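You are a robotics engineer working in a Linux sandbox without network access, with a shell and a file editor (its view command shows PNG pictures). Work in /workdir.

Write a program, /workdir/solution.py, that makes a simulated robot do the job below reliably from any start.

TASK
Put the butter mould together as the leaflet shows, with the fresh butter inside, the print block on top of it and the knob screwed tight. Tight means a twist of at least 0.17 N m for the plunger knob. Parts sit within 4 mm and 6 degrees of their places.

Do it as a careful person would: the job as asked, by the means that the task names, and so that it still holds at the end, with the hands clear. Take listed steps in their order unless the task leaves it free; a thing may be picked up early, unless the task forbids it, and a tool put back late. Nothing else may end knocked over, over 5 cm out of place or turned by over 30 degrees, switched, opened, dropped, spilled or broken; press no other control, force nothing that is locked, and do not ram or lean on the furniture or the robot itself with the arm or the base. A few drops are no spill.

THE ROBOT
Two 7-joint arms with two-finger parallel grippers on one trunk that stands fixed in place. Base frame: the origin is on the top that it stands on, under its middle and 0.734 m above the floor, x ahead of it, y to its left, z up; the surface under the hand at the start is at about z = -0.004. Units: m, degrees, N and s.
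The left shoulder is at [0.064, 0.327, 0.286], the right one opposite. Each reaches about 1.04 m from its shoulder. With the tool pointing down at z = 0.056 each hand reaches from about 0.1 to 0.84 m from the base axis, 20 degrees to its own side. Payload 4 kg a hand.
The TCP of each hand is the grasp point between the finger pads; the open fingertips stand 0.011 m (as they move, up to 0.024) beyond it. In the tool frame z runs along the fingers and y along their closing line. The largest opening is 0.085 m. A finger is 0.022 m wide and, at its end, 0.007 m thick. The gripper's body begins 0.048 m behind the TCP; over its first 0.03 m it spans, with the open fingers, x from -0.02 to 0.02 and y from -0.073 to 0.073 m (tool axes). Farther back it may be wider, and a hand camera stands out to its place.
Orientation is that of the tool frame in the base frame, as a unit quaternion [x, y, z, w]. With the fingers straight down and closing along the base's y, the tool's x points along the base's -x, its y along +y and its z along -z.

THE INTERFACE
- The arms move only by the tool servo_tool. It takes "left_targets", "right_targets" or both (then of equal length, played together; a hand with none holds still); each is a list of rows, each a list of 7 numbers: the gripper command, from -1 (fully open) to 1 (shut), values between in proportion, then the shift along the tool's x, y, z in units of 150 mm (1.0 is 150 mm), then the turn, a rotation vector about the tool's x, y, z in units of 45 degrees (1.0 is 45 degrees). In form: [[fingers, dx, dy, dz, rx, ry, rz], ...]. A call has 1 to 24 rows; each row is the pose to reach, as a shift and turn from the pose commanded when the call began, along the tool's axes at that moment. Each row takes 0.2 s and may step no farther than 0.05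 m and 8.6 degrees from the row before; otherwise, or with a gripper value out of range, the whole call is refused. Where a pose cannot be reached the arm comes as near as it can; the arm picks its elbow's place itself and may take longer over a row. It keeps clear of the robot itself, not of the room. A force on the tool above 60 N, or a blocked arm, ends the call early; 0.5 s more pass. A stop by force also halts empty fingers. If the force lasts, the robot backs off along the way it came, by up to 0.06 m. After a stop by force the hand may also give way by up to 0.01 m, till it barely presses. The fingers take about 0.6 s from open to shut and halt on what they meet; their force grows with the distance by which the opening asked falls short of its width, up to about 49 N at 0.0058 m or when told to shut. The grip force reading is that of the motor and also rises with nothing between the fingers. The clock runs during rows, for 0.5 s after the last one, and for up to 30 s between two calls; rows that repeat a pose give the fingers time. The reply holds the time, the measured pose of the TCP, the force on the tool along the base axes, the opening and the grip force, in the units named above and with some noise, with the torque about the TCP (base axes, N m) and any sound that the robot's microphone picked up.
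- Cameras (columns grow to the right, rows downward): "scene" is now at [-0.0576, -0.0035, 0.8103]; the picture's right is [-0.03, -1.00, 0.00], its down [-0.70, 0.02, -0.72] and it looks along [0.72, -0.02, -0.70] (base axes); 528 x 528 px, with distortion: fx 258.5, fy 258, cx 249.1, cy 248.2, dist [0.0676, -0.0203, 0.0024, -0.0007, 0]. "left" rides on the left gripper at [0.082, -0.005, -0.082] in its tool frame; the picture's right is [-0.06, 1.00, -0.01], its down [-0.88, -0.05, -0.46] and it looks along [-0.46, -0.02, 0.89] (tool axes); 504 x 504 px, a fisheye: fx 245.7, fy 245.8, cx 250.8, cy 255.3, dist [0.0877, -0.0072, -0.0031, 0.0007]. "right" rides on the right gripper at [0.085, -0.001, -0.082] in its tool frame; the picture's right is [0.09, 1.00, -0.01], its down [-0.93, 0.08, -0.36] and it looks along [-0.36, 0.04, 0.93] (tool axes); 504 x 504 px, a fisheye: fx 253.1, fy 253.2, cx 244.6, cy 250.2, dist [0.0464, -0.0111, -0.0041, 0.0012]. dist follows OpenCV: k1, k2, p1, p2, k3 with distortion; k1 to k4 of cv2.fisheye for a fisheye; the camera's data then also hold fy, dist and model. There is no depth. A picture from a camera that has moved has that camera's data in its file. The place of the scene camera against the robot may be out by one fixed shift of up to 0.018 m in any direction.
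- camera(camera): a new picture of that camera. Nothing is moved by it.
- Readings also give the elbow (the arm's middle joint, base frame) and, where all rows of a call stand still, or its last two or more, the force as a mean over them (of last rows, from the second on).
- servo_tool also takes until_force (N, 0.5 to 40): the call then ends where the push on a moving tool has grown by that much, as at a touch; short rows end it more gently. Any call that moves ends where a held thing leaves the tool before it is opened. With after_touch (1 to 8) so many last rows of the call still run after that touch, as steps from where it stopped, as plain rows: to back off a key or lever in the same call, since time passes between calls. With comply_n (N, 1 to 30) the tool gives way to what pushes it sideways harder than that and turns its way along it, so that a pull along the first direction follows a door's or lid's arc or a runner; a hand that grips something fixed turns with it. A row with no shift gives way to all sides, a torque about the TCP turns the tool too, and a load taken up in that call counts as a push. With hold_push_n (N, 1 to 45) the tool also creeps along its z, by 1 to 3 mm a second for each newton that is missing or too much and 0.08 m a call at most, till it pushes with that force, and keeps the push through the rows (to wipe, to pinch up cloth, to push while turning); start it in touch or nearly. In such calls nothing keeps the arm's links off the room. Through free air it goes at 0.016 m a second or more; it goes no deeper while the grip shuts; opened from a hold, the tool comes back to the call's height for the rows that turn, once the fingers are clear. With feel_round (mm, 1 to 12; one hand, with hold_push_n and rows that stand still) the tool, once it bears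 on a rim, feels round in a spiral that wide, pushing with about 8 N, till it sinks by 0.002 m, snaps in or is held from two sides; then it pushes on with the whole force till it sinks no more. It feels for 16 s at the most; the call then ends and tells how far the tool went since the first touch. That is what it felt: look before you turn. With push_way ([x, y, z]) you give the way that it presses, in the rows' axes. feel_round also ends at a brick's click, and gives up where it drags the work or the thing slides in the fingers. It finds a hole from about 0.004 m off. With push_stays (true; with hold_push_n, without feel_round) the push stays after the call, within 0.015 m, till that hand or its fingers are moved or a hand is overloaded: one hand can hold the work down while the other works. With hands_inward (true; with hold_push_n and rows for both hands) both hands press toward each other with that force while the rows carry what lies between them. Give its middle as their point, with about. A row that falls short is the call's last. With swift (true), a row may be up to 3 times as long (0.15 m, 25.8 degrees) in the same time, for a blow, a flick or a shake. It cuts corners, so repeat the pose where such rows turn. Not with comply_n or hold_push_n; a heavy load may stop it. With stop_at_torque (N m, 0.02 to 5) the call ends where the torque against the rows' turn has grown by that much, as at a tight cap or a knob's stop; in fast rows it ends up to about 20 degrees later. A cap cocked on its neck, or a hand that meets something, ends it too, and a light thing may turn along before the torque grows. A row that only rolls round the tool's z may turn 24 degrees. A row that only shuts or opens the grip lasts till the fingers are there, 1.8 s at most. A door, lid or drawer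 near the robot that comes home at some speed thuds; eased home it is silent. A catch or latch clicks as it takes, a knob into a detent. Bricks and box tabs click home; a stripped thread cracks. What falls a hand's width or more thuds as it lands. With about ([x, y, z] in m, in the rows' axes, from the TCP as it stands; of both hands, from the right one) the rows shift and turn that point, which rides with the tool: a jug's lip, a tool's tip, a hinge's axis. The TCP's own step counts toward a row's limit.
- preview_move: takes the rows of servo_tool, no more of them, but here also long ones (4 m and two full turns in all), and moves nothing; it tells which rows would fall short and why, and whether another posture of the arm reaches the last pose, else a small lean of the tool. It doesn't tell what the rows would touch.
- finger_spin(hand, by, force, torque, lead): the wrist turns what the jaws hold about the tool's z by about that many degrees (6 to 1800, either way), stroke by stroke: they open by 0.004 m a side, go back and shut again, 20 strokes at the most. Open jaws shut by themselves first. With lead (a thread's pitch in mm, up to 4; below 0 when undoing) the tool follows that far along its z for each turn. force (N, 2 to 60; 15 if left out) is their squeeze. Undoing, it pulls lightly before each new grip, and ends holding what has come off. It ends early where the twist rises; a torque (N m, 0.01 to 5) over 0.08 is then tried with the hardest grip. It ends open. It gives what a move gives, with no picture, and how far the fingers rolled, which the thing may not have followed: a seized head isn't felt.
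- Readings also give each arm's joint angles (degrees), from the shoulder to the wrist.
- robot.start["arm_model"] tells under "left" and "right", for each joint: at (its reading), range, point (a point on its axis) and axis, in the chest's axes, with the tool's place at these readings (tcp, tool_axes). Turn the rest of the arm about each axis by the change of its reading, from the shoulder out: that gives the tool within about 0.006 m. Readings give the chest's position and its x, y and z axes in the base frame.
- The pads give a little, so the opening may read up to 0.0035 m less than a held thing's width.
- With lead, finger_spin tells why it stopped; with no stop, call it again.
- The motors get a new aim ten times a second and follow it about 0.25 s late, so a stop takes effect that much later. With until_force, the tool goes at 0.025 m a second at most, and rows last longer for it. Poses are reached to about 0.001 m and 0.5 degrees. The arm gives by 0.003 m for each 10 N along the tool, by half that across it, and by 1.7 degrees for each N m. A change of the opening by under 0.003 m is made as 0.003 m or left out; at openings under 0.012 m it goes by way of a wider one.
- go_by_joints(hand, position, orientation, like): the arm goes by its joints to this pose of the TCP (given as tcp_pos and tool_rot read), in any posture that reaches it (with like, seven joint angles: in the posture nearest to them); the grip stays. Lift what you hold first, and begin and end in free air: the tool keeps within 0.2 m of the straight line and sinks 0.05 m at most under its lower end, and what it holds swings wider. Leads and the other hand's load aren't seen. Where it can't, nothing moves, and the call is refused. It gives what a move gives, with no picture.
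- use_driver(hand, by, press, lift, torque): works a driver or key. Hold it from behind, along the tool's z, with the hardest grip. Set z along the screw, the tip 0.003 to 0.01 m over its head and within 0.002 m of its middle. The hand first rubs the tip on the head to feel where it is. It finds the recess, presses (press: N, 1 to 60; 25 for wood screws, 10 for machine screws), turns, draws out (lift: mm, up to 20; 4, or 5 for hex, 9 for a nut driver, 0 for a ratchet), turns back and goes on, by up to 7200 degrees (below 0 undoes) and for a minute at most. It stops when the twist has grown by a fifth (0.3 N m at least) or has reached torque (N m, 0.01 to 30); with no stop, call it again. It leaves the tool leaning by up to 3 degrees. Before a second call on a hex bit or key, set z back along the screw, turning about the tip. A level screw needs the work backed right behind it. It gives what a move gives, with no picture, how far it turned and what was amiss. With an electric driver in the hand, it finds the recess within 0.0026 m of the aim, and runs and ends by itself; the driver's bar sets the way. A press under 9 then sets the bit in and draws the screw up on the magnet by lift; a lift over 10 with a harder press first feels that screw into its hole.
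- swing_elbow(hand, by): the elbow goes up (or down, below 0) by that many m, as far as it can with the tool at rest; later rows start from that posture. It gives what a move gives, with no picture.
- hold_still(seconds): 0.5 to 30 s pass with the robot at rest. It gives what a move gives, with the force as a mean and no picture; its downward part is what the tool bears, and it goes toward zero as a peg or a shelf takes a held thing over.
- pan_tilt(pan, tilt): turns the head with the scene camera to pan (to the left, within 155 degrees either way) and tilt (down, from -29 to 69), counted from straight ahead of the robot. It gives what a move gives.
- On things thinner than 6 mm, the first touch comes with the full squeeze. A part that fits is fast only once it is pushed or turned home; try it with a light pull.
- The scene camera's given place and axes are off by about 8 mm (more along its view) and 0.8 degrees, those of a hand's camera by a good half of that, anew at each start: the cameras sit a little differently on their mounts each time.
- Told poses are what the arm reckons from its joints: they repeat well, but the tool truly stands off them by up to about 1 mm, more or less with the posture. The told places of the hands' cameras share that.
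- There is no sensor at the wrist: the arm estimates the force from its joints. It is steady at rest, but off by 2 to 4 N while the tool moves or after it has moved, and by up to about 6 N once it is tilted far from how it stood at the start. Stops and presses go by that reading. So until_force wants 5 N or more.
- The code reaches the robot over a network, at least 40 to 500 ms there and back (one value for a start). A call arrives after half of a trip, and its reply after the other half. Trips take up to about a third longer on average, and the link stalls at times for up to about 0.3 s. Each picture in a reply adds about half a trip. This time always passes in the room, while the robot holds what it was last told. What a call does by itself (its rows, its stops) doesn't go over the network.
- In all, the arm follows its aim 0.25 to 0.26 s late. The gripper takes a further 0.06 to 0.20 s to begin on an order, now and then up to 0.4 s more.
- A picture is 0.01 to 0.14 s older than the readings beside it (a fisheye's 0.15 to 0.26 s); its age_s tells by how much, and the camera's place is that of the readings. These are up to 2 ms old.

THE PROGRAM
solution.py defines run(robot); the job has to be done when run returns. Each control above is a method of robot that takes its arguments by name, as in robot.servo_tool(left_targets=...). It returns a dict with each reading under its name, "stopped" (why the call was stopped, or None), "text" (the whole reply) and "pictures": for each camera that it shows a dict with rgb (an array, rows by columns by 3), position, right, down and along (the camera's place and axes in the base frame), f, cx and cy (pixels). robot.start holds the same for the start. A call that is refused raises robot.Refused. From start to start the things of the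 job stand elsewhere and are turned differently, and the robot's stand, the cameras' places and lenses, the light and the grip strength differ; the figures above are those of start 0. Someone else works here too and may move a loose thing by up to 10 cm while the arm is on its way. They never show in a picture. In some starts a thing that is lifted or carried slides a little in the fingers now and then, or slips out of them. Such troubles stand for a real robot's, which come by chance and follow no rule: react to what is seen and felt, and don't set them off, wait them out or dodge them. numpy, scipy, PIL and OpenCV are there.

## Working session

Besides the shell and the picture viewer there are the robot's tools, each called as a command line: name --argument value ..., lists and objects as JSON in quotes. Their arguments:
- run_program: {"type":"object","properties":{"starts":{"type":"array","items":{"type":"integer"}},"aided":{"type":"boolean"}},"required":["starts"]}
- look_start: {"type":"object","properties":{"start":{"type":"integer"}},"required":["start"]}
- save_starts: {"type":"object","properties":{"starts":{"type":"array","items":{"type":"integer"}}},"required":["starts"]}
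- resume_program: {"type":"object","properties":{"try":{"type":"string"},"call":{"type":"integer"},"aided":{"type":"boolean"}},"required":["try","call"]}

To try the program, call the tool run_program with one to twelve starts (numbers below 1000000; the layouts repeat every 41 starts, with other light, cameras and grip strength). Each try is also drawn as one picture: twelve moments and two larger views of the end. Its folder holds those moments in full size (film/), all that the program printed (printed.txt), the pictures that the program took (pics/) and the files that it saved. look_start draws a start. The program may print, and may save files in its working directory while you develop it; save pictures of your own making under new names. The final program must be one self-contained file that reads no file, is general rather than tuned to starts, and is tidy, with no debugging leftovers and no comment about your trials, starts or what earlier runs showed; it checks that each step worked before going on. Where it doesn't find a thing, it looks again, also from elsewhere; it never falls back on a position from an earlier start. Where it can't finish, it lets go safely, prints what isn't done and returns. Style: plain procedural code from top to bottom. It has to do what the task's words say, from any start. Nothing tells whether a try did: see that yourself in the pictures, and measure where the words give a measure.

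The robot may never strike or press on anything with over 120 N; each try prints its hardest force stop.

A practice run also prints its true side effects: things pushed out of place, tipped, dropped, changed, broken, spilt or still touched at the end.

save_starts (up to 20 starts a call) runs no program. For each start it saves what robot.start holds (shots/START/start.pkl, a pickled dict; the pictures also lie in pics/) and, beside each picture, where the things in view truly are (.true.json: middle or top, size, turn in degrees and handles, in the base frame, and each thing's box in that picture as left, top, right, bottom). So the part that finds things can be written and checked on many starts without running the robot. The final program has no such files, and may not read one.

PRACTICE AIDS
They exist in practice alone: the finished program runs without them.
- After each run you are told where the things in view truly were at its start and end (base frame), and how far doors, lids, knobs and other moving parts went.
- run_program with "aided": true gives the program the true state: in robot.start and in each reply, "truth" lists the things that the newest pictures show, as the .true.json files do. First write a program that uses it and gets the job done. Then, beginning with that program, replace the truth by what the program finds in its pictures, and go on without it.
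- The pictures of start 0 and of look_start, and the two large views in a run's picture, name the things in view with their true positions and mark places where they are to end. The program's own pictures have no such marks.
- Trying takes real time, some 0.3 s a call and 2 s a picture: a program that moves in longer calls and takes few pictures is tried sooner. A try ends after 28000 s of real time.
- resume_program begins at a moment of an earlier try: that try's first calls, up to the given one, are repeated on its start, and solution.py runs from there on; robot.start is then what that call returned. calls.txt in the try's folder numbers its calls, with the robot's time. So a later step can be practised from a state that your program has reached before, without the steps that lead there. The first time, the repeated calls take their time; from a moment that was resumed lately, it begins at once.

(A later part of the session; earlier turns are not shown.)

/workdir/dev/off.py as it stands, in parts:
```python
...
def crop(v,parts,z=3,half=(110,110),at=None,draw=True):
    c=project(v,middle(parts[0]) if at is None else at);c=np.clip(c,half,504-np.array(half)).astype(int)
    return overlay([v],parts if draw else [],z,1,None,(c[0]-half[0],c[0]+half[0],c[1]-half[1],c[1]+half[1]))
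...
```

run_program --starts '[67030,297426,63001,748265,179330,389466,563514,194204,726807,158648]'

```text
start 67030: the program ran to its end; ended at 884 s after 430 calls; force stops 0; side effects: none; picture: runs/056_start67030/film.png
truly, at the start (base frame, m): mould base middle [0.406, 0.115, 0.023], turned 96.0 degrees; long mould side middle [0.394, -0.156, 0.041], turned 96.0 degrees; short mould end middle [0.492, -0.105, 0.035], turned 90.0 degrees; yoke middle [0.602, -0.187, 0.023], turned 152.0 degrees; long mould side middle [0.338, 0.377, 0.041], turned 96.0 degrees; short mould end middle [0.449, 0.319, 0.035], turned -84.0 degrees; yoke middle [0.458, 0.45, 0.023], turned -112.0 degrees; block of fresh butter middle [0.576, 0.21, 0.028], turned 65.0 degrees; print block middle [0.626, -0.051, 0.028], turned -147.0 degrees; plunger knob middle [0.39, 0.341, 0.026], turned 170.0 degrees; butter mould leaflet middle [0.168, 0.051, 0.129], turned 96.0 degrees; black work board middle [0.465, 0.121, 0.008], turned 96.0 degrees
truly, at the end (base frame, m): mould base middle [0.406, 0.114, 0.023], turned 96.0 degrees; long mould side middle [0.438, 0.117, 0.059], turned 96.0 degrees; short mould end middle [0.411, 0.06, 0.064], turned 95.0 degrees; yoke middle [0.413, 0.04, 0.084], turned 96.0 degrees; long mould side middle [0.373, 0.111, 0.059], turned -84.0 degrees; short mould end middle [0.4, 0.169, 0.064], turned -85.0 degrees; yoke middle [0.398, 0.188, 0.084], turned -84.0 degrees; print block middle [0.406, 0.115, 0.097], turned -85.0 degrees; plunger knob middle [0.406, 0.115, 0.124], turned 149.0 degrees
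The mould is together and the knob is tight.

start 297426: the program ran to its end; ended at 829 s after 421 calls; force stops 0; side effects: none; picture: runs/056_start297426/film.png
truly, at the start (base frame, m): mould base middle [0.478, -0.039, 0.023], turned 93.0 degrees; long mould side middle [0.456, -0.302, 0.041], turned 93.0 degrees; short mould end middle [0.553, -0.228, 0.035], turned 95.0 degrees; yoke middle [0.593, -0.288, 0.023], turned 49.0 degrees; long mould side middle [0.424, 0.22, 0.041], turned 93.0 degrees; short mould end middle [0.529, 0.158, 0.035], turned -87.0 degrees; yoke middle [0.497, 0.305, 0.023], turned 119.0 degrees; block of fresh butter middle [0.63, 0.014, 0.028], turned 91.0 degrees; print block middle [0.679, -0.217, 0.028], turned 96.0 degrees; plunger knob middle [0.592, 0.141, 0.027], turned -2.0 degrees; butter mould leaflet middle [0.231, -0.078, 0.13], turned 98.0 degrees; black work board middle [0.536, -0.035, 0.009], turned 93.0 degrees
truly, at the end (base frame, m): mould base middle [0.479, -0.04, 0.023], turned 93.0 degrees; long mould side middle [0.447, -0.041, 0.058], turned -87.0 degrees; short mould end middle [0.483, -0.093, 0.064], turned 92.0 degrees; yoke middle [0.484, -0.112, 0.083], turned 93.0 degrees; long mould side middle [0.511, -0.038, 0.058], turned 93.0 degrees; short mould end middle [0.476, 0.014, 0.064], turned -88.0 degrees; yoke middle [0.476, 0.033, 0.083], turned 93.0 degrees; print block middle [0.479, -0.04, 0.096], turned 94.0 degrees; plunger knob middle [0.479, -0.04, 0.122], turned -89.0 degrees
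The mould is together and the knob is tight.

start 63001: the program ran to its end; ended at 897 s after 430 calls; force stops 0; side effects: none; picture: runs/056_start63001/film.png
truly, at the start (base frame, m): mould base middle [0.396, 0.017, 0.022], turned 46.0 degrees; long mould side middle [0.191, -0.142, 0.039], turned 46.0 degrees; short mould end middle [0.309, -0.163, 0.033], turned 46.0 degrees; yoke middle [0.23, -0.269, 0.022], turned 107.0 degrees; long mould side middle [0.546, 0.229, 0.039], turned 46.0 degrees; short mould end middle [0.572, 0.112, 0.033], turned -134.0 degrees; yoke middle [0.647, 0.197, 0.022], turned -113.0 degrees; block of fresh butter middle [0.58, -0.059, 0.026], turned -115.0 degrees; print block middle [0.41, -0.238, 0.026], turned -1.0 degrees; plunger knob middle [0.724, 0.11, 0.025], turned 136.0 degrees; butter mould leaflet middle [0.231, 0.225, 0.129], turned 57.0 degrees; black work board middle [0.437, -0.022, 0.007], turned 46.0 degrees
truly, at the end (base frame, m): mould base middle [0.397, 0.016, 0.022], turned 46.0 degrees; long mould side middle [0.375, 0.038, 0.056], turned -134.0 degrees; short mould end middle [0.361, -0.022, 0.062], turned 45.0 degrees; yoke middle [0.447, 0.067, 0.081], turned -134.0 degrees; long mould side middle [0.42, -0.006, 0.056], turned 46.0 degrees; short mould end middle [0.434, 0.054, 0.062], turned -135.0 degrees; yoke middle [0.348, -0.035, 0.081], turned -134.0 degrees; print block middle [0.397, 0.016, 0.093], turned 46.0 degrees; plunger knob middle [0.397, 0.016, 0.118], turned 99.0 degrees; butter mould leaflet middle [0.231, 0.225, 0.129], turned 57.0 degrees
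The mould is together and the knob is tight.

start 748265: the program ran to its end; ended at 1060 s after 458 calls; force stops 0; side effects: none; picture: runs/056_start748265/film.png
truly, at the start (base frame, m): mould base middle [0.441, 0.078, 0.025], turned 48.0 degrees; long mould side middle [0.245, -0.082, 0.041], turned 48.0 degrees; short mould end middle [0.361, -0.1, 0.036], turned 48.0 degrees; yoke middle [0.375, -0.21, 0.025], turned 6.0 degrees; long mould side middle [0.582, 0.316, 0.041], turned 48.0 degrees; short mould end middle [0.61, 0.174, 0.036], turned -132.0 degrees; yoke middle [0.644, 0.297, 0.025], turned 116.0 degrees; block of fresh butter middle [0.63, 0.053, 0.029], turned -173.0 degrees; print block middle [0.447, -0.146, 0.029], turned 57.0 degrees; plunger knob middle [0.732, 0.051, 0.017], turned -53.0 degrees; butter mould leaflet middle [0.279, 0.271, 0.132], turned 42.0 degrees; black work board middle [0.482, 0.04, 0.011], turned 48.0 degrees
truly, at the end (base frame, m): mould base middle [0.443, 0.077, 0.025], turned 48.0 degrees; long mould side middle [0.465, 0.056, 0.058], turned 47.0 degrees; short mould end middle [0.408, 0.039, 0.064], turned 47.0 degrees; yoke middle [0.395, 0.026, 0.082], turned -133.0 degrees; long mould side middle [0.42, 0.098, 0.058], turned -133.0 degrees; short mould end middle [0.478, 0.115, 0.064], turned -133.0 degrees; yoke middle [0.489, 0.128, 0.082], turned 47.0 degrees; print block middle [0.443, 0.077, 0.094], turned 47.0 degrees; plunger knob middle [0.443, 0.077, 0.119], turned 0.0 degrees; butter mould leaflet middle [0.279, 0.271, 0.132], turned 42.0 degrees
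Setback: the side is not where it was.
The mould is together and the knob is tight.

start 179330: the program ran to its end; ended at 1012 s after 434 calls; force stops 0; side effects: none; picture: runs/056_start179330/film.png
truly, at the start (base frame, m): mould base middle [0.417, 0.081, 0.02], turned 49.0 degrees; long mould side middle [0.224, -0.084, 0.036], turned 49.0 degrees; short mould end middle [0.34, -0.099, 0.031], turned 49.0 degrees; yoke middle [0.305, -0.249, 0.02], turned -60.0 degrees; long mould side middle [0.554, 0.294, 0.036], turned 49.0 degrees; short mould end middle [0.584, 0.181, 0.031], turned -131.0 degrees; yoke middle [0.67, 0.177, 0.02], turned 8.0 degrees; block of fresh butter middle [0.577, 0.029, 0.024], turned -20.0 degrees; print block middle [0.412, -0.166, 0.024], turned -153.0 degrees; plunger knob middle [0.645, 0.097, 0.023], turned 133.0 degrees; butter mould leaflet middle [0.257, 0.283, 0.127], turned 58.0 degrees; black work board middle [0.459, 0.044, 0.006], turned 49.0 degrees
truly, at the end (base frame, m): mould base middle [0.418, 0.08, 0.02], turned 49.0 degrees; long mould side middle [0.441, 0.059, 0.053], turned 49.0 degrees; short mould end middle [0.384, 0.042, 0.059], turned -132.0 degrees; yoke middle [0.372, 0.028, 0.077], turned 49.0 degrees; long mould side middle [0.396, 0.101, 0.053], turned -131.0 degrees; short mould end middle [0.452, 0.119, 0.059], turned -132.0 degrees; yoke middle [0.464, 0.132, 0.077], turned 49.0 degrees; print block middle [0.419, 0.08, 0.089], turned -131.0 degrees; plunger knob middle [0.419, 0.08, 0.114], turned -149.0 degrees; butter mould leaflet middle [0.257, 0.283, 0.127], turned 58.0 degrees
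The mould is together and the knob is tight.

start 389466: the program ran to its end; ended at 1343 s after 569 calls; force stops 0; side effects: none; picture: runs/056_start389466/film.png
truly, at the start (base frame, m): mould base middle [0.424, -0.002, 0.022], turned 47.0 degrees; long mould side middle [0.218, -0.167, 0.04], turned 47.0 degrees; short mould end middle [0.338, -0.186, 0.034], turned 47.0 degrees; yoke middle [0.244, -0.284, 0.022], turned 159.0 degrees; long mould side middle [0.573, 0.215, 0.04], turned 47.0 degrees; short mould end middle [0.602, 0.096, 0.034], turned 47.0 degrees; yoke middle [0.651, 0.197, 0.022], turned -1.0 degrees; block of fresh butter middle [0.395, -0.269, 0.027], turned 50.0 degrees; print block middle [0.548, -0.136, 0.027], turned 2.0 degrees; plunger knob middle [0.486, 0.208, 0.026], turned 142.0 degrees; butter mould leaflet middle [0.242, 0.146, 0.129], turned 47.0 degrees; black work board middle [0.466, -0.042, 0.008], turned 47.0 degrees
truly, at the end (base frame, m): mould base middle [0.426, -0.004, 0.022], turned 47.0 degrees; long mould side middle [0.402, 0.018, 0.057], turned -133.0 degrees; short mould end middle [0.389, -0.043, 0.063], turned 46.0 degrees; yoke middle [0.475, 0.049, 0.082], turned -133.0 degrees; long mould side middle [0.449, -0.026, 0.057], turned 47.0 degrees; short mould end middle [0.462, 0.036, 0.063], turned 46.0 degrees; yoke middle [0.376, -0.056, 0.082], turned 47.0 degrees; print block middle [0.426, -0.003, 0.095], turned 47.0 degrees; plunger knob middle [0.426, -0.003, 0.121], turned 173.0 degrees
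Setback: the side slipped out of the fingers.
Setback: the side slipped out of the fingers.
Setback: the butter is not where it was.
The mould is together and the knob is tight.

start 563514: the program ran to its end; ended at 1066 s after 458 calls; force stops 0; side effects: none; picture: runs/056_start563514/film.png
truly, at the start (base frame, m): mould base middle [0.439, 0.022, 0.019], turned 43.0 degrees; long mould side middle [0.226, -0.122, 0.036], turned 43.0 degrees; short mould end middle [0.342, -0.151, 0.03], turned 43.0 degrees; yoke middle [0.488, -0.154, 0.019], turned 118.0 degrees; long mould side middle [0.602, 0.223, 0.036], turned -138.0 degrees; short mould end middle [0.62, 0.105, 0.03], turned -137.0 degrees; yoke middle [0.736, 0.193, 0.019], turned 94.0 degrees; block of fresh butter middle [0.343, -0.305, 0.023], turned -142.0 degrees; print block middle [0.606, -0.034, 0.023], turned 81.0 degrees; plunger knob middle [0.666, 0.053, 0.022], turned 177.0 degrees; butter mould leaflet middle [0.28, 0.224, 0.126], turned 47.0 degrees; black work board middle [0.478, -0.019, 0.004], turned 43.0 degrees
truly, at the end (base frame, m): mould base middle [0.441, 0.021, 0.019], turned 42.0 degrees; long mould side middle [0.462, -0.002, 0.053], turned 42.0 degrees; short mould end middle [0.402, -0.014, 0.058], turned -138.0 degrees; yoke middle [0.389, -0.027, 0.077], turned -138.0 degrees; long mould side middle [0.421, 0.045, 0.053], turned -138.0 degrees; short mould end middle [0.48, 0.056, 0.058], turned -138.0 degrees; yoke middle [0.494, 0.069, 0.077], turned 42.0 degrees; print block middle [0.442, 0.021, 0.089], turned 41.0 degrees; plunger knob middle [0.442, 0.021, 0.115], turned -89.0 degrees; butter mould leaflet middle [0.28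, 0.224, 0.126], turned 47.0 degrees
Setback: the butter is not where it was.
The mould is together and the knob is tight.

start 194204: the program ran to its end; ended at 1030 s after 501 calls; force stops 0; side effects: none; picture: runs/056_start194204/film.png
truly, at the start (base frame, m): mould base middle [0.479, 0.042, 0.017], turned 39.0 degrees; long mould side middle [0.259, -0.086, 0.033], turned 39.0 degrees; short mould end middle [0.371, -0.122, 0.028], turned 39.0 degrees; yoke middle [0.286, -0.168, 0.017], turned -169.0 degrees; long mould side middle [0.653, 0.227, 0.033], turned 39.0 degrees; short mould end middle [0.662, 0.11, 0.028], turned -141.0 degrees; yoke middle [0.745, 0.212, 0.017], turned 111.0 degrees; block of fresh butter middle [0.481, -0.203, 0.021], turned 60.0 degrees; print block middle [0.587, -0.074, 0.021], turned -149.0 degrees; plunger knob middle [0.806, 0.077, 0.02], turned 134.0 degrees; butter mould leaflet middle [0.325, 0.242, 0.124], turned 42.0 degrees; black work board middle [0.514, -0.002, 0.003], turned 39.0 degrees
truly, at the end (base frame, m): mould base middle [0.482, 0.04, 0.017], turned 38.0 degrees; long mould side middle [0.5, 0.016, 0.05], turned 38.0 degrees; short mould end middle [0.441, 0.008, 0.056], turned -142.0 degrees; yoke middle [0.427, -0.003, 0.074], turned -142.0 degrees; long mould side middle [0.463, 0.065, 0.05], turned -142.0 degrees; short mould end middle [0.522, 0.072, 0.056], turned -142.0 degrees; yoke middle [0.536, 0.083, 0.074], turned 38.0 degrees; print block middle [0.481, 0.04, 0.086], turned -142.0 degrees; plunger knob middle [0.481, 0.04, 0.111], turned 0.0 degrees; butter mould leaflet middle [0.325, 0.242, 0.124], turned 42.0 degrees
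Setback: the end slipped out of the fingers.
The mould is together and the knob is tight.

start 726807: the program ran to its end; ended at 1090 s after 493 calls; force stops 0; side effects: none; picture: runs/056_start726807/film.png
truly, at the start (base frame, m): mould base middle [0.431, 0.012, 0.023], turned 85.0 degrees; long mould side middle [0.367, -0.251, 0.041], turned 85.0 degrees; short mould end middle [0.477, -0.192, 0.035], turned -95.0 degrees; yoke middle [0.574, -0.121, 0.023], turned 168.0 degrees; long mould side middle [0.416, 0.283, 0.041], turned 85.0 degrees; short mould end middle [0.513, 0.204, 0.035], turned -95.0 degrees; yoke middle [0.501, 0.368, 0.023], turned -82.0 degrees; block of fresh butter middle [0.591, -0.24, 0.028], turned 132.0 degrees; print block middle [0.618, 0.076, 0.028], turned 173.0 degrees; plunger knob middle [0.638, 0.212, 0.026], turned -149.0 degrees; butter mould leaflet middle [0.179, 0.009, 0.129], turned 81.0 degrees; black work board middle [0.49, 0.007, 0.008], turned 85.0 degrees
truly, at the end (base frame, m): mould base middle [0.432, 0.011, 0.023], turned 85.0 degrees; long mould side middle [0.465, 0.007, 0.059], turned 84.0 degrees; short mould end middle [0.426, -0.045, 0.065], turned -96.0 degrees; yoke middle [0.424, -0.064, 0.085], turned 85.0 degrees; long mould side middle [0.399, 0.014, 0.059], turned -95.0 degrees; short mould end middle [0.437, 0.065, 0.065], turned -96.0 degrees; yoke middle [0.439, 0.085, 0.085], turned -95.0 degrees; print block middle [0.432, 0.009, 0.097], turned 83.0 degrees; plunger knob middle [0.432, 0.009, 0.124], turned 105.0 degrees
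Setback: the knob slipped out of the fingers.
The mould is together and the knob is tight.

start 158648: the program ran to its end; ended at 862 s after 429 calls; force stops 0; side effects: none; picture: runs/056_start158648/film.png
truly, at the start (base frame, m): mould base middle [0.489, -0.002, 0.022], turned 93.0 degrees; long mould side middle [0.465, -0.272, 0.039], turned 93.0 degrees; short mould end middle [0.565, -0.197, 0.033], turned 93.0 degrees; yoke middle [0.408, -0.319, 0.016], turned 155.0 degrees; long mould side middle [0.434, 0.262, 0.039], turned 93.0 degrees; short mould end middle [0.542, 0.199, 0.033], turned 92.0 degrees; yoke middle [0.608, 0.314, 0.022], turned -78.0 degrees; block of fresh butter middle [0.675, -0.053, 0.027], turned -165.0 degrees; print block middle [0.706, 0.17, 0.027], turned -86.0 degrees; plunger knob middle [0.682, 0.248, 0.025], turned -31.0 degrees; butter mould leaflet middle [0.246, 0.038, 0.127], turned 97.0 degrees; black work board middle [0.548, 0.001, 0.007], turned 93.0 degrees
truly, at the end (base frame, m): mould base middle [0.49, -0.003, 0.022], turned 93.0 degrees; long mould side middle [0.457, -0.005, 0.057], turned -87.0 degrees; short mould end middle [0.493, -0.058, 0.063], turned 92.0 degrees; yoke middle [0.486, 0.071, 0.083], turned -87.0 degrees; long mould side middle [0.523, -0.002, 0.057], turned 93.0 degrees; short mould end middle [0.487, 0.052, 0.063], turned 92.0 degrees; yoke middle [0.494, -0.078, 0.083], turned -87.0 degrees; print block middle [0.49, -0.003, 0.096], turned -88.0 degrees; plunger knob middle [0.49, -0.003, 0.122], turned 22.0 degrees
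The mould is together and the knob is tight.
```

run_program --starts '[767408,414858,753117,916668,243239,138844,781780,767842,858753,252827,500726]'

```text
start 767408: the program ran to its end; ended at 984 s after 458 calls; force stops 0; side effects: none; picture: runs/057_start767408/film.png
truly, at the start (base frame, m): mould base middle [0.414, 0.066, 0.018], turned 46.0 degrees; long mould side middle [0.211, -0.089, 0.035], turned 46.0 degrees; short mould end middle [0.327, -0.111, 0.029], turned 46.0 degrees; yoke middle [0.273, -0.241, 0.018], turned -25.0 degrees; long mould side middle [0.564, 0.273, 0.035], turned 46.0 degrees; short mould end middle [0.589, 0.158, 0.029], turned -134.0 degrees; yoke middle [0.658, 0.223, 0.018], turned 74.0 degrees; block of fresh butter middle [0.654, 0.071, 0.022], turned -162.0 degrees; print block middle [0.404, -0.225, 0.022], turned 23.0 degrees; plunger knob middle [0.734, 0.115, 0.021], turned 82.0 degrees; butter mould leaflet middle [0.243, 0.233, 0.125], turned 49.0 degrees; black work board middle [0.455, 0.027, 0.004], turned 46.0 degrees
truly, at the end (base frame, m): mould base middle [0.416, 0.065, 0.018], turned 46.0 degrees; long mould side middle [0.438, 0.043, 0.052], turned 45.0 degrees; short mould end middle [0.378, 0.028, 0.057], turned -135.0 degrees; yoke middle [0.465, 0.115, 0.076], turned 45.0 degrees; long mould side middle [0.393, 0.087, 0.052], turned -135.0 degrees; short mould end middle [0.452, 0.102, 0.057], turned -135.0 degrees; yoke middle [0.366, 0.015, 0.076], turned 45.0 degrees; print block middle [0.416, 0.065, 0.088], turned 44.0 degrees; plunger knob middle [0.416, 0.065, 0.113], turned -110.0 degrees; butter mould leaflet middle [0.243, 0.233, 0.125], turned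 49.0 degrees
Setback: the print block is not where it was.
The mould is together and the knob is tight.

start 414858: the program ran to its end; ended at 975 s after 468 calls; force stops 0; side effects: none; picture: runs/057_start414858/film.png
truly, at the start (base frame, m): mould base middle [0.411, 0.006, 0.024], turned 38.0 degrees; long mould side middle [0.182, -0.126, 0.041], turned 38.0 degrees; short mould end middle [0.298, -0.164, 0.036], turned 38.0 degrees; yoke middle [0.338, -0.29, 0.024], turned 104.0 degrees; long mould side middle [0.602, 0.175, 0.041], turned 44.0 degrees; short mould end middle [0.608, 0.099, 0.036], turned -125.0 degrees; yoke middle [0.783, 0.096, 0.024], turned -100.0 degrees; block of fresh butter middle [0.563, -0.09, 0.029], turned -145.0 degrees; print block middle [0.466, -0.192, 0.029], turned 159.0 degrees; plunger knob middle [0.674, -0.037, 0.027], turned -67.0 degrees; black work board middle [0.447, -0.04, 0.009], turned 38.0 degrees; butter mould leaflet middle [0.235, 0.168, 0.13], turned 36.0 degrees
truly, at the end (base frame, m): mould base middle [0.413, 0.005, 0.024], turned 38.0 degrees; long mould side middle [0.393, 0.031, 0.059], turned -142.0 degrees; short mould end middle [0.37, -0.028, 0.065], turned -142.0 degrees; yoke middle [0.355, -0.04, 0.084], turned -142.0 degrees; long mould side middle [0.432, -0.02, 0.059], turned 38.0 degrees; short mould end middle [0.455, 0.038, 0.065], turned -142.0 degrees; yoke middle [0.47, 0.05, 0.084], turned -142.0 degrees; print block middle [0.413, 0.006, 0.097], turned -144.0 degrees; plunger knob middle [0.413, 0.006, 0.122], turned 118.0 degrees
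Setback: the side slipped out of the fingers.
The mould is together and the knob is tight.

start 753117: the program ran to its end; ended at 1178 s after 536 calls; force stops 0; side effects: none; picture: runs/057_start753117/film.png
truly, at the start (base frame, m): mould base middle [0.418, 0.052, 0.02], turned 51.0 degrees; long mould side middle [0.219, -0.13, 0.038], turned 51.0 degrees; short mould end middle [0.343, -0.142, 0.032], turned 51.0 degrees; yoke middle [0.304, -0.189, 0.02], turned -94.0 degrees; long mould side middle [0.557, 0.285, 0.038], turned 51.0 degrees; short mould end middle [0.594, 0.166, 0.032], turned -129.0 degrees; yoke middle [0.73, 0.232, 0.02], turned -44.0 degrees; block of fresh butter middle [0.42, -0.219, 0.025], turned 146.0 degrees; print block middle [0.68, 0.043, 0.025], turned -145.0 degrees; plunger knob middle [0.511, 0.308, 0.023], turned -137.0 degrees; butter mould leaflet middle [0.234, 0.233, 0.126], turned 48.0 degrees; black work board middle [0.465, 0.015, 0.005], turned 51.0 degrees
truly, at the end (base frame, m): mould base middle [0.42, 0.052, 0.02], turned 51.0 degrees; long mould side middle [0.445, 0.031, 0.056], turned 51.0 degrees; short mould end middle [0.384, 0.009, 0.062], turned 50.0 degrees; yoke middle [0.373, -0.006, 0.082], turned -129.0 degrees; long mould side middle [0.395, 0.073, 0.056], turned -129.0 degrees; short mould end middle [0.455, 0.095, 0.062], turned -130.0 degrees; yoke middle [0.467, 0.109, 0.082], turned -129.0 degrees; print block middle [0.42, 0.052, 0.094], turned -129.0 degrees; plunger knob middle [0.42, 0.052, 0.121], turned -11.0 degrees; butter mould leaflet middle [0.234, 0.233, 0.126], turned 48.0 degrees
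Setback: the side slipped out of the fingers.
Setback: the side slipped out of the fingers.
Setback: the yoke is not where it was.
The mould is together and the knob is tight.

start 916668: the program ran to its end; ended at 887 s after 432 calls; force stops 0; side effects: none; picture: runs/057_start916668/film.png
truly, at the start (base frame, m): mould base middle [0.403, -0.051, 0.021], turned 85.0 degrees; long mould side middle [0.342, -0.298, 0.038], turned 85.0 degrees; short mould end middle [0.445, -0.243, 0.032], turned 85.0 degrees; yoke middle [0.577, -0.257, 0.021], turned 161.0 degrees; long mould side middle [0.389, 0.204, 0.038], turned 85.0 degrees; short mould end middle [0.481, 0.129, 0.032], turned -95.0 degrees; yoke middle [0.594, 0.187, 0.021], turned 130.0 degrees; block of fresh butter middle [0.533, -0.389, 0.026], turned -170.0 degrees; print block middle [0.615, -0.031, 0.026], turned 80.0 degrees; plunger knob middle [0.53, 0.185, 0.024], turned 27.0 degrees; black work board middle [0.458, -0.056, 0.007], turned 85.0 degrees; butter mould leaflet middle [0.157, 0.012, 0.128], turned 85.0 degrees
truly, at the end (base frame, m): mould base middle [0.403, -0.052, 0.021], turned 85.0 degrees; long mould side middle [0.373, -0.049, 0.055], turned -96.0 degrees; short mould end middle [0.399, -0.104, 0.06], turned 84.0 degrees; yoke middle [0.397, -0.122, 0.079], turned 84.0 degrees; long mould side middle [0.434, -0.056, 0.055], turned 84.0 degrees; short mould end middle [0.409, -0.001, 0.06], turned -96.0 degrees; yoke middle [0.411, 0.018, 0.079], turned 84.0 degrees; print block middle [0.404, -0.052, 0.091], turned 84.0 degrees; plunger knob middle [0.404, -0.052, 0.116], turned -105.0 degrees
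The mould is together and the knob is tight.

start 243239: the program ran to its end; ended at 1084 s after 534 calls; force stops 0; side effects: none; picture: runs/057_start243239/film.png
truly, at the start (base frame, m): mould base middle [0.436, 0.047, 0.021], turned 50.0 degrees; long mould side middle [0.236, -0.133, 0.039], turned 50.0 degrees; short mould end middle [0.36, -0.146, 0.033], turned 50.0 degrees; yoke middle [0.38, -0.193, 0.021], turned -124.0 degrees; long mould side middle [0.594, 0.266, 0.039], turned 53.0 degrees; short mould end middle [0.611, 0.132, 0.033], turned -134.0 degrees; yoke middle [0.627, 0.24, 0.021], turned 124.0 degrees; block of fresh butter middle [0.522, -0.092, 0.026], turned -44.0 degrees; print block middle [0.576, -0.015, 0.026], turned 77.0 degrees; plunger knob middle [0.666, 0.11, 0.025], turned -124.0 degrees; butter mould leaflet middle [0.225, 0.197, 0.127], turned 54.0 degrees; black work board middle [0.481, 0.009, 0.006], turned 50.0 degrees
truly, at the end (base frame, m): mould base middle [0.437, 0.046, 0.021], turned 50.0 degrees; long mould side middle [0.412, 0.066, 0.056], turned -130.0 degrees; short mould end middle [0.402, 0.003, 0.062], turned 50.0 degrees; yoke middle [0.39, -0.011, 0.082], turned -130.0 degrees; long mould side middle [0.462, 0.025, 0.056], turned 50.0 degrees; short mould end middle [0.473, 0.087, 0.062], turned -130.0 degrees; yoke middle [0.484, 0.102, 0.082], turned 50.0 degrees; print block middle [0.437, 0.045, 0.095], turned 50.0 degrees; plunger knob middle [0.437, 0.045, 0.121], turned -39.0 degrees
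Setback: the board could not be touched at the chosen spot.
The mould is together and the knob is tight.

start 138844: the program ran to its end; ended at 822 s after 426 calls; force stops 0; side effects: none; picture: runs/057_start138844/film.png
truly, at the start (base frame, m): mould base middle [0.431, 0.042, 0.023], turned 50.0 degrees; long mould side middle [0.238, -0.131, 0.04], turned 50.0 degrees; short mould end middle [0.357, -0.143, 0.035], turned 50.0 degrees; yoke middle [0.253, -0.247, 0.023], turned -30.0 degrees; long mould side middle [0.574, 0.273, 0.04], turned 50.0 degrees; short mould end middle [0.599, 0.148, 0.035], turned -130.0 degrees; yoke middle [0.698, 0.241, 0.023], turned 70.0 degrees; block of fresh butter middle [0.526, -0.145, 0.028], turned -2.0 degrees; print block middle [0.617, -0.024, 0.028], turned 52.0 degrees; plunger knob middle [0.658, 0.122, 0.026], turned 29.0 degrees; butter mould leaflet middle [0.267, 0.244, 0.13], turned 41.0 degrees; black work board middle [0.475, 0.006, 0.009], turned 50.0 degrees
truly, at the end (base frame, m): mould base middle [0.432, 0.042, 0.023], turned 50.0 degrees; long mould side middle [0.456, 0.021, 0.057], turned 50.0 degrees; short mould end middle [0.398, 0.001, 0.063], turned 50.0 degrees; yoke middle [0.477, 0.097, 0.082], turned 50.0 degrees; long mould side middle [0.408, 0.062, 0.057], turned -130.0 degrees; short mould end middle [0.466, 0.082, 0.063], turned -130.0 degrees; yoke middle [0.386, -0.013, 0.082], turned 50.0 degrees; print block middle [0.431, 0.041, 0.094], turned 49.0 degrees; plunger knob middle [0.431, 0.041, 0.12], turned 142.0 degrees; butter mould leaflet middle [0.267, 0.244, 0.13], turned 41.0 degrees
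The mould is together and the knob is tight.

start 781780: the program ran to its end; ended at 962 s after 428 calls; force stops 0; side effects: none; picture: runs/057_start781780/film.png
truly, at the start (base frame, m): mould base middle [0.474, 0.053, 0.02], turned 93.0 degrees; long mould side middle [0.451, -0.199, 0.036], turned 93.0 degrees; short mould end middle [0.545, -0.129, 0.031], turned 93.0 degrees; yoke middle [0.545, -0.241, 0.02], turned -162.0 degrees; long mould side middle [0.395, 0.31, 0.036], turned 87.0 degrees; short mould end middle [0.524, 0.241, 0.031], turned -87.0 degrees; yoke middle [0.514, 0.374, 0.02], turned -112.0 degrees; block of fresh butter middle [0.643, -0.117, 0.024], turned -19.0 degrees; print block middle [0.644, 0.002, 0.024], turned -120.0 degrees; plunger knob middle [0.606, 0.304, 0.023], turned 22.0 degrees; butter mould leaflet middle [0.205, 0.042, 0.127], turned 89.0 degrees; black work board middle [0.53, 0.056, 0.006], turned 93.0 degrees
truly, at the end (base frame, m): mould base middle [0.475, 0.052, 0.02], turned 93.0 degrees; long mould side middle [0.506, 0.053, 0.053], turned 93.0 degrees; short mould end middle [0.478, 0.0, 0.059], turned 93.0 degrees; yoke middle [0.48, -0.017, 0.077], turned -87.0 degrees; long mould side middle [0.445, 0.05, 0.053], turned -87.0 degrees; short mould end middle [0.473, 0.103, 0.059], turned -87.0 degrees; yoke middle [0.472, 0.121, 0.077], turned -87.0 degrees; print block middle [0.476, 0.052, 0.089], turned -87.0 degrees; plunger knob middle [0.476, 0.052, 0.114], turned 133.0 degrees
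The mould is together and the knob is tight.

start 767842: the program ran to its end; ended at 1024 s after 480 calls; force stops 0; side effects: none; picture: runs/057_start767842/film.png
truly, at the start (base frame, m): mould base middle [0.418, -0.033, 0.016], turned 83.0 degrees; long mould side middle [0.351, -0.282, 0.033], turned 83.0 degrees; short mould end middle [0.457, -0.228, 0.027], turned 83.0 degrees; yoke middle [0.528, -0.314, 0.016], turned 60.0 degrees; long mould side middle [0.41, 0.225, 0.033], turned 83.0 degrees; short mould end middle [0.501, 0.148, 0.027], turned 85.0 degrees; yoke middle [0.567, 0.206, 0.016], turned -22.0 degrees; block of fresh butter middle [0.62, -0.017, 0.021], turned -83.0 degrees; print block middle [0.584, -0.122, 0.021], turned 84.0 degrees; plunger knob middle [0.62, 0.162, 0.019], turned -101.0 degrees; black work board middle [0.474, -0.04, 0.002], turned 83.0 degrees; butter mould leaflet middle [0.181, 0.048, 0.123], turned 83.0 degrees
truly, at the end (base frame, m): mould base middle [0.419, -0.034, 0.016], turned 83.0 degrees; long mould side middle [0.45, -0.038, 0.05], turned 83.0 degrees; short mould end middle [0.412, -0.086, 0.056], turned 83.0 degrees; yoke middle [0.41, -0.104, 0.075], turned 83.0 degrees; long mould side middle [0.388, -0.03, 0.05], turned -97.0 degrees; short mould end middle [0.425, 0.019, 0.056], turned 83.0 degrees; yoke middle [0.427, 0.037, 0.075], turned -97.0 degrees; print block middle [0.419, -0.035, 0.087], turned 83.0 degrees; plunger knob middle [0.419, -0.035, 0.112], turned 164.0 degrees
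Setback: the end slipped out of the fingers.
The mould is together and the knob is tight.

start 858753: the program ran to its end; ended at 888 s after 422 calls; force stops 0; side effects: none; picture: runs/057_start858753/film.png
truly, at the start (base frame, m): mould base middle [0.414, 0.074, 0.025], turned 46.0 degrees; long mould side middle [0.201, -0.092, 0.043], turned 46.0 degrees; short mould end middle [0.324, -0.114, 0.037], turned 46.0 degrees; yoke middle [0.294, -0.278, 0.025], turned -27.0 degrees; long mould side middle [0.557, 0.314, 0.043], turned 51.0 degrees; short mould end middle [0.598, 0.173, 0.037], turned 47.0 degrees; yoke middle [0.722, 0.269, 0.025], turned -88.0 degrees; block of fresh butter middle [0.537, -0.056, 0.03], turned -109.0 degrees; print block middle [0.622, 0.007, 0.03], turned -91.0 degrees; plunger knob middle [0.669, 0.143, 0.028], turned -87.0 degrees; butter mould leaflet middle [0.232, 0.236, 0.131], turned 44.0 degrees; black work board middle [0.457, 0.033, 0.01], turned 46.0 degrees
truly, at the end (base frame, m): mould base middle [0.416, 0.073, 0.025], turned 46.0 degrees; long mould side middle [0.439, 0.05, 0.06], turned 46.0 degrees; short mould end middle [0.378, 0.033, 0.066], turned -135.0 degrees; yoke middle [0.468, 0.126, 0.086], turned 46.0 degrees; long mould side middle [0.392, 0.096, 0.06], turned -134.0 degrees; short mould end middle [0.453, 0.113, 0.066], turned 46.0 degrees; yoke middle [0.365, 0.019, 0.086], turned -134.0 degrees; print block middle [0.416, 0.072, 0.099], turned 44.0 degrees; plunger knob middle [0.416, 0.072, 0.125], turned -169.0 degrees; butter mould leaflet middle [0.232, 0.236, 0.131], turned 44.0 degrees
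The mould is together and the knob is tight.

start 252827: the program ran to its end; ended at 1019 s after 426 calls; force stops 0; side effects: none; picture: runs/057_start252827/film.png
truly, at the start (base frame, m): mould base middle [0.437, -0.086, 0.021], turned 92.0 degrees; long mould side middle [0.405, -0.354, 0.039], turned 92.0 degrees; short mould end middle [0.507, -0.282, 0.033], turned -90.0 degrees; yoke middle [0.504, -0.408, 0.021], turned 117.0 degrees; long mould side middle [0.391, 0.179, 0.039], turned 92.0 degrees; short mould end middle [0.482, 0.113, 0.033], turned 91.0 degrees; yoke middle [0.473, 0.245, 0.021], turned -73.0 degrees; block of fresh butter middle [0.646, -0.261, 0.026], turned -132.0 degrees; print block middle [0.607, -0.003, 0.026], turned 74.0 degrees; plunger knob middle [0.618, 0.212, 0.024], turned -157.0 degrees; black work board middle [0.497, -0.085, 0.006], turned 92.0 degrees; butter mould leaflet middle [0.189, -0.055, 0.127], turned 89.0 degrees
truly, at the end (base frame, m): mould base middle [0.438, -0.087, 0.021], turned 92.0 degrees; long mould side middle [0.406, -0.087, 0.056], turned -89.0 degrees; short mould end middle [0.44, -0.142, 0.062], turned -89.0 degrees; yoke middle [0.44, -0.161, 0.082], turned 91.0 degrees; long mould side middle [0.471, -0.086, 0.056], turned 91.0 degrees; short mould end middle [0.437, -0.032, 0.062], turned 91.0 degrees; yoke middle [0.437, -0.013, 0.082], turned -88.0 degrees; print block middle [0.439, -0.086, 0.095], turned 90.0 degrees; plunger knob middle [0.439, -0.086, 0.121], turned 114.0 degrees
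The mould is together and the knob is tight.

start 500726: the program ran to its end; ended at 938 s after 461 calls; force stops 0; side effects: none; picture: runs/057_start500726/film.png
truly, at the start (base frame, m): mould base middle [0.423, -0.007, 0.024], turned 43.0 degrees; long mould side middle [0.205, -0.16, 0.041], turned 43.0 degrees; short mould end middle [0.325, -0.187, 0.035], turned -137.0 degrees; yoke middle [0.199, -0.254, 0.024], turned 169.0 degrees; long mould side middle [0.587, 0.202, 0.041], turned 43.0 degrees; short mould end middle [0.608, 0.081, 0.035], turned -137.0 degrees; yoke middle [0.704, 0.2, 0.024], turned -134.0 degrees; block of fresh butter middle [0.456, -0.226, 0.028], turned -42.0 degrees; print block middle [0.389, -0.292, 0.028], turned -176.0 degrees; plunger knob middle [0.656, 0.079, 0.027], turned 144.0 degrees; butter mould leaflet middle [0.254, 0.159, 0.13], turned 44.0 degrees; black work board middle [0.463, -0.05, 0.009], turned 43.0 degrees
truly, at the end (base frame, m): mould base middle [0.424, -0.008, 0.024], turned 43.0 degrees; long mould side middle [0.402, 0.015, 0.059], turned -137.0 degrees; short mould end middle [0.384, -0.046, 0.065], turned -137.0 degrees; yoke middle [0.477, 0.042, 0.084], turned -137.0 degrees; long mould side middle [0.446, -0.032, 0.059], turned 43.0 degrees; short mould end middle [0.463, 0.028, 0.065], turned -137.0 degrees; yoke middle [0.371, -0.058, 0.084], turned -137.0 degrees; print block middle [0.423, -0.009, 0.097], turned -135.0 degrees; plunger knob middle [0.423, -0.009, 0.123], turned -53.0 degrees
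Setback: the butter is not where it was.
The mould is together and the knob is tight.
```

```bash
cd /workdir && cmp solution.py dev/final_v2.py && echo same; ls -d runs/05[5-9]_* | wc -l; sed -n 55,100p runs/057_start243239/calls.txt | tr '\n' ';'; ls runs/057_start243239/pics | grep png | sort -n | sed -n 15,40p | tr '\n' ' '
```

```text
same
31
55 124.5 s go_by_joints;56 125.7 s hold_still;57 125.8 s camera;58 131.3 s go_by_joints;59 132.4 s hold_still;60 132.6 s camera;61 152.8 s go_by_joints;62 154.4 s servo_tool;63 155.6 s hold_still;64 155.7 s camera;65 157.0 s servo_tool;66 158.7 s servo_tool;67 161.3 s servo_tool;68 164.1 s go_by_joints;69 165.3 s pan_tilt;70 166.4 s hold_still;71 166.6 s camera;72 166.8 s camera;73 167.0 s camera;74 173.0 s go_by_joints;75 174.1 s hold_still;76 174.3 s camera;77 176.7 s go_by_joints;78 177.8 s hold_still;79 178.0 s camera;80 186.4 s go_by_joints;81 187.6 s hold_still;82 187.7 s camera;83 190.2 s go_by_joints;84 191.3 s hold_still;85 191.4 s camera;86 197.8 s go_by_joints;87 201.2 s go_by_joints;88 202.4 s hold_still;89 202.5 s camera;90 204.5 s go_by_joints;91 205.7 s hold_still;92 205.8 s camera;93 214.5 s go_by_joints;94 215.7 s hold_still;95 215.8 s camera;96 218.1 s go_by_joints;97 219.2 s hold_still;98 219.3 s camera;99 223.2 s go_by_joints;100 224.3 s hold_still;045_left.png 049_left.png 053_left.png 057_left.png 064_right.png 068_right.png 072_right.png 076_right.png 081_right.png 089_right.png 090_left.png 091_scene.png 094_right.png 098_right.png 102_right.png 105_right.png 110_left.png 113_left.png 117_left.png 120_left.png 123_left.png 127_left.png 130_left.png 134_left.png 140_right.png 143_right.png 
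```

```bash
cd /workdir && python3 - <<'EOF'
from PIL import Image
import glob,os
d='runs/057_start243239/pics/'
sc=sorted(glob.glob(d+'*_scene.png')); print(sc)
ims=[Image.open(p).convert('RGB') for p in (sc[-2], d+'081_right.png', sc[-1])]
ims=[ims[0].crop((130,60,400,330)).resize((504,504)), ims[1], ims[2].crop((130,60,400,330)).resize((504,504))]
W=Image.new('RGB',(1512,504))
for i,t in enumerate(ims): W.paste(t,(504*i,0))
W.save('view/m.png')
EOF
```

```text
['runs/057_start243239/pics/000_scene.png', 'runs/057_start243239/pics/011_scene.png', 'runs/057_start243239/pics/091_scene.png']
```

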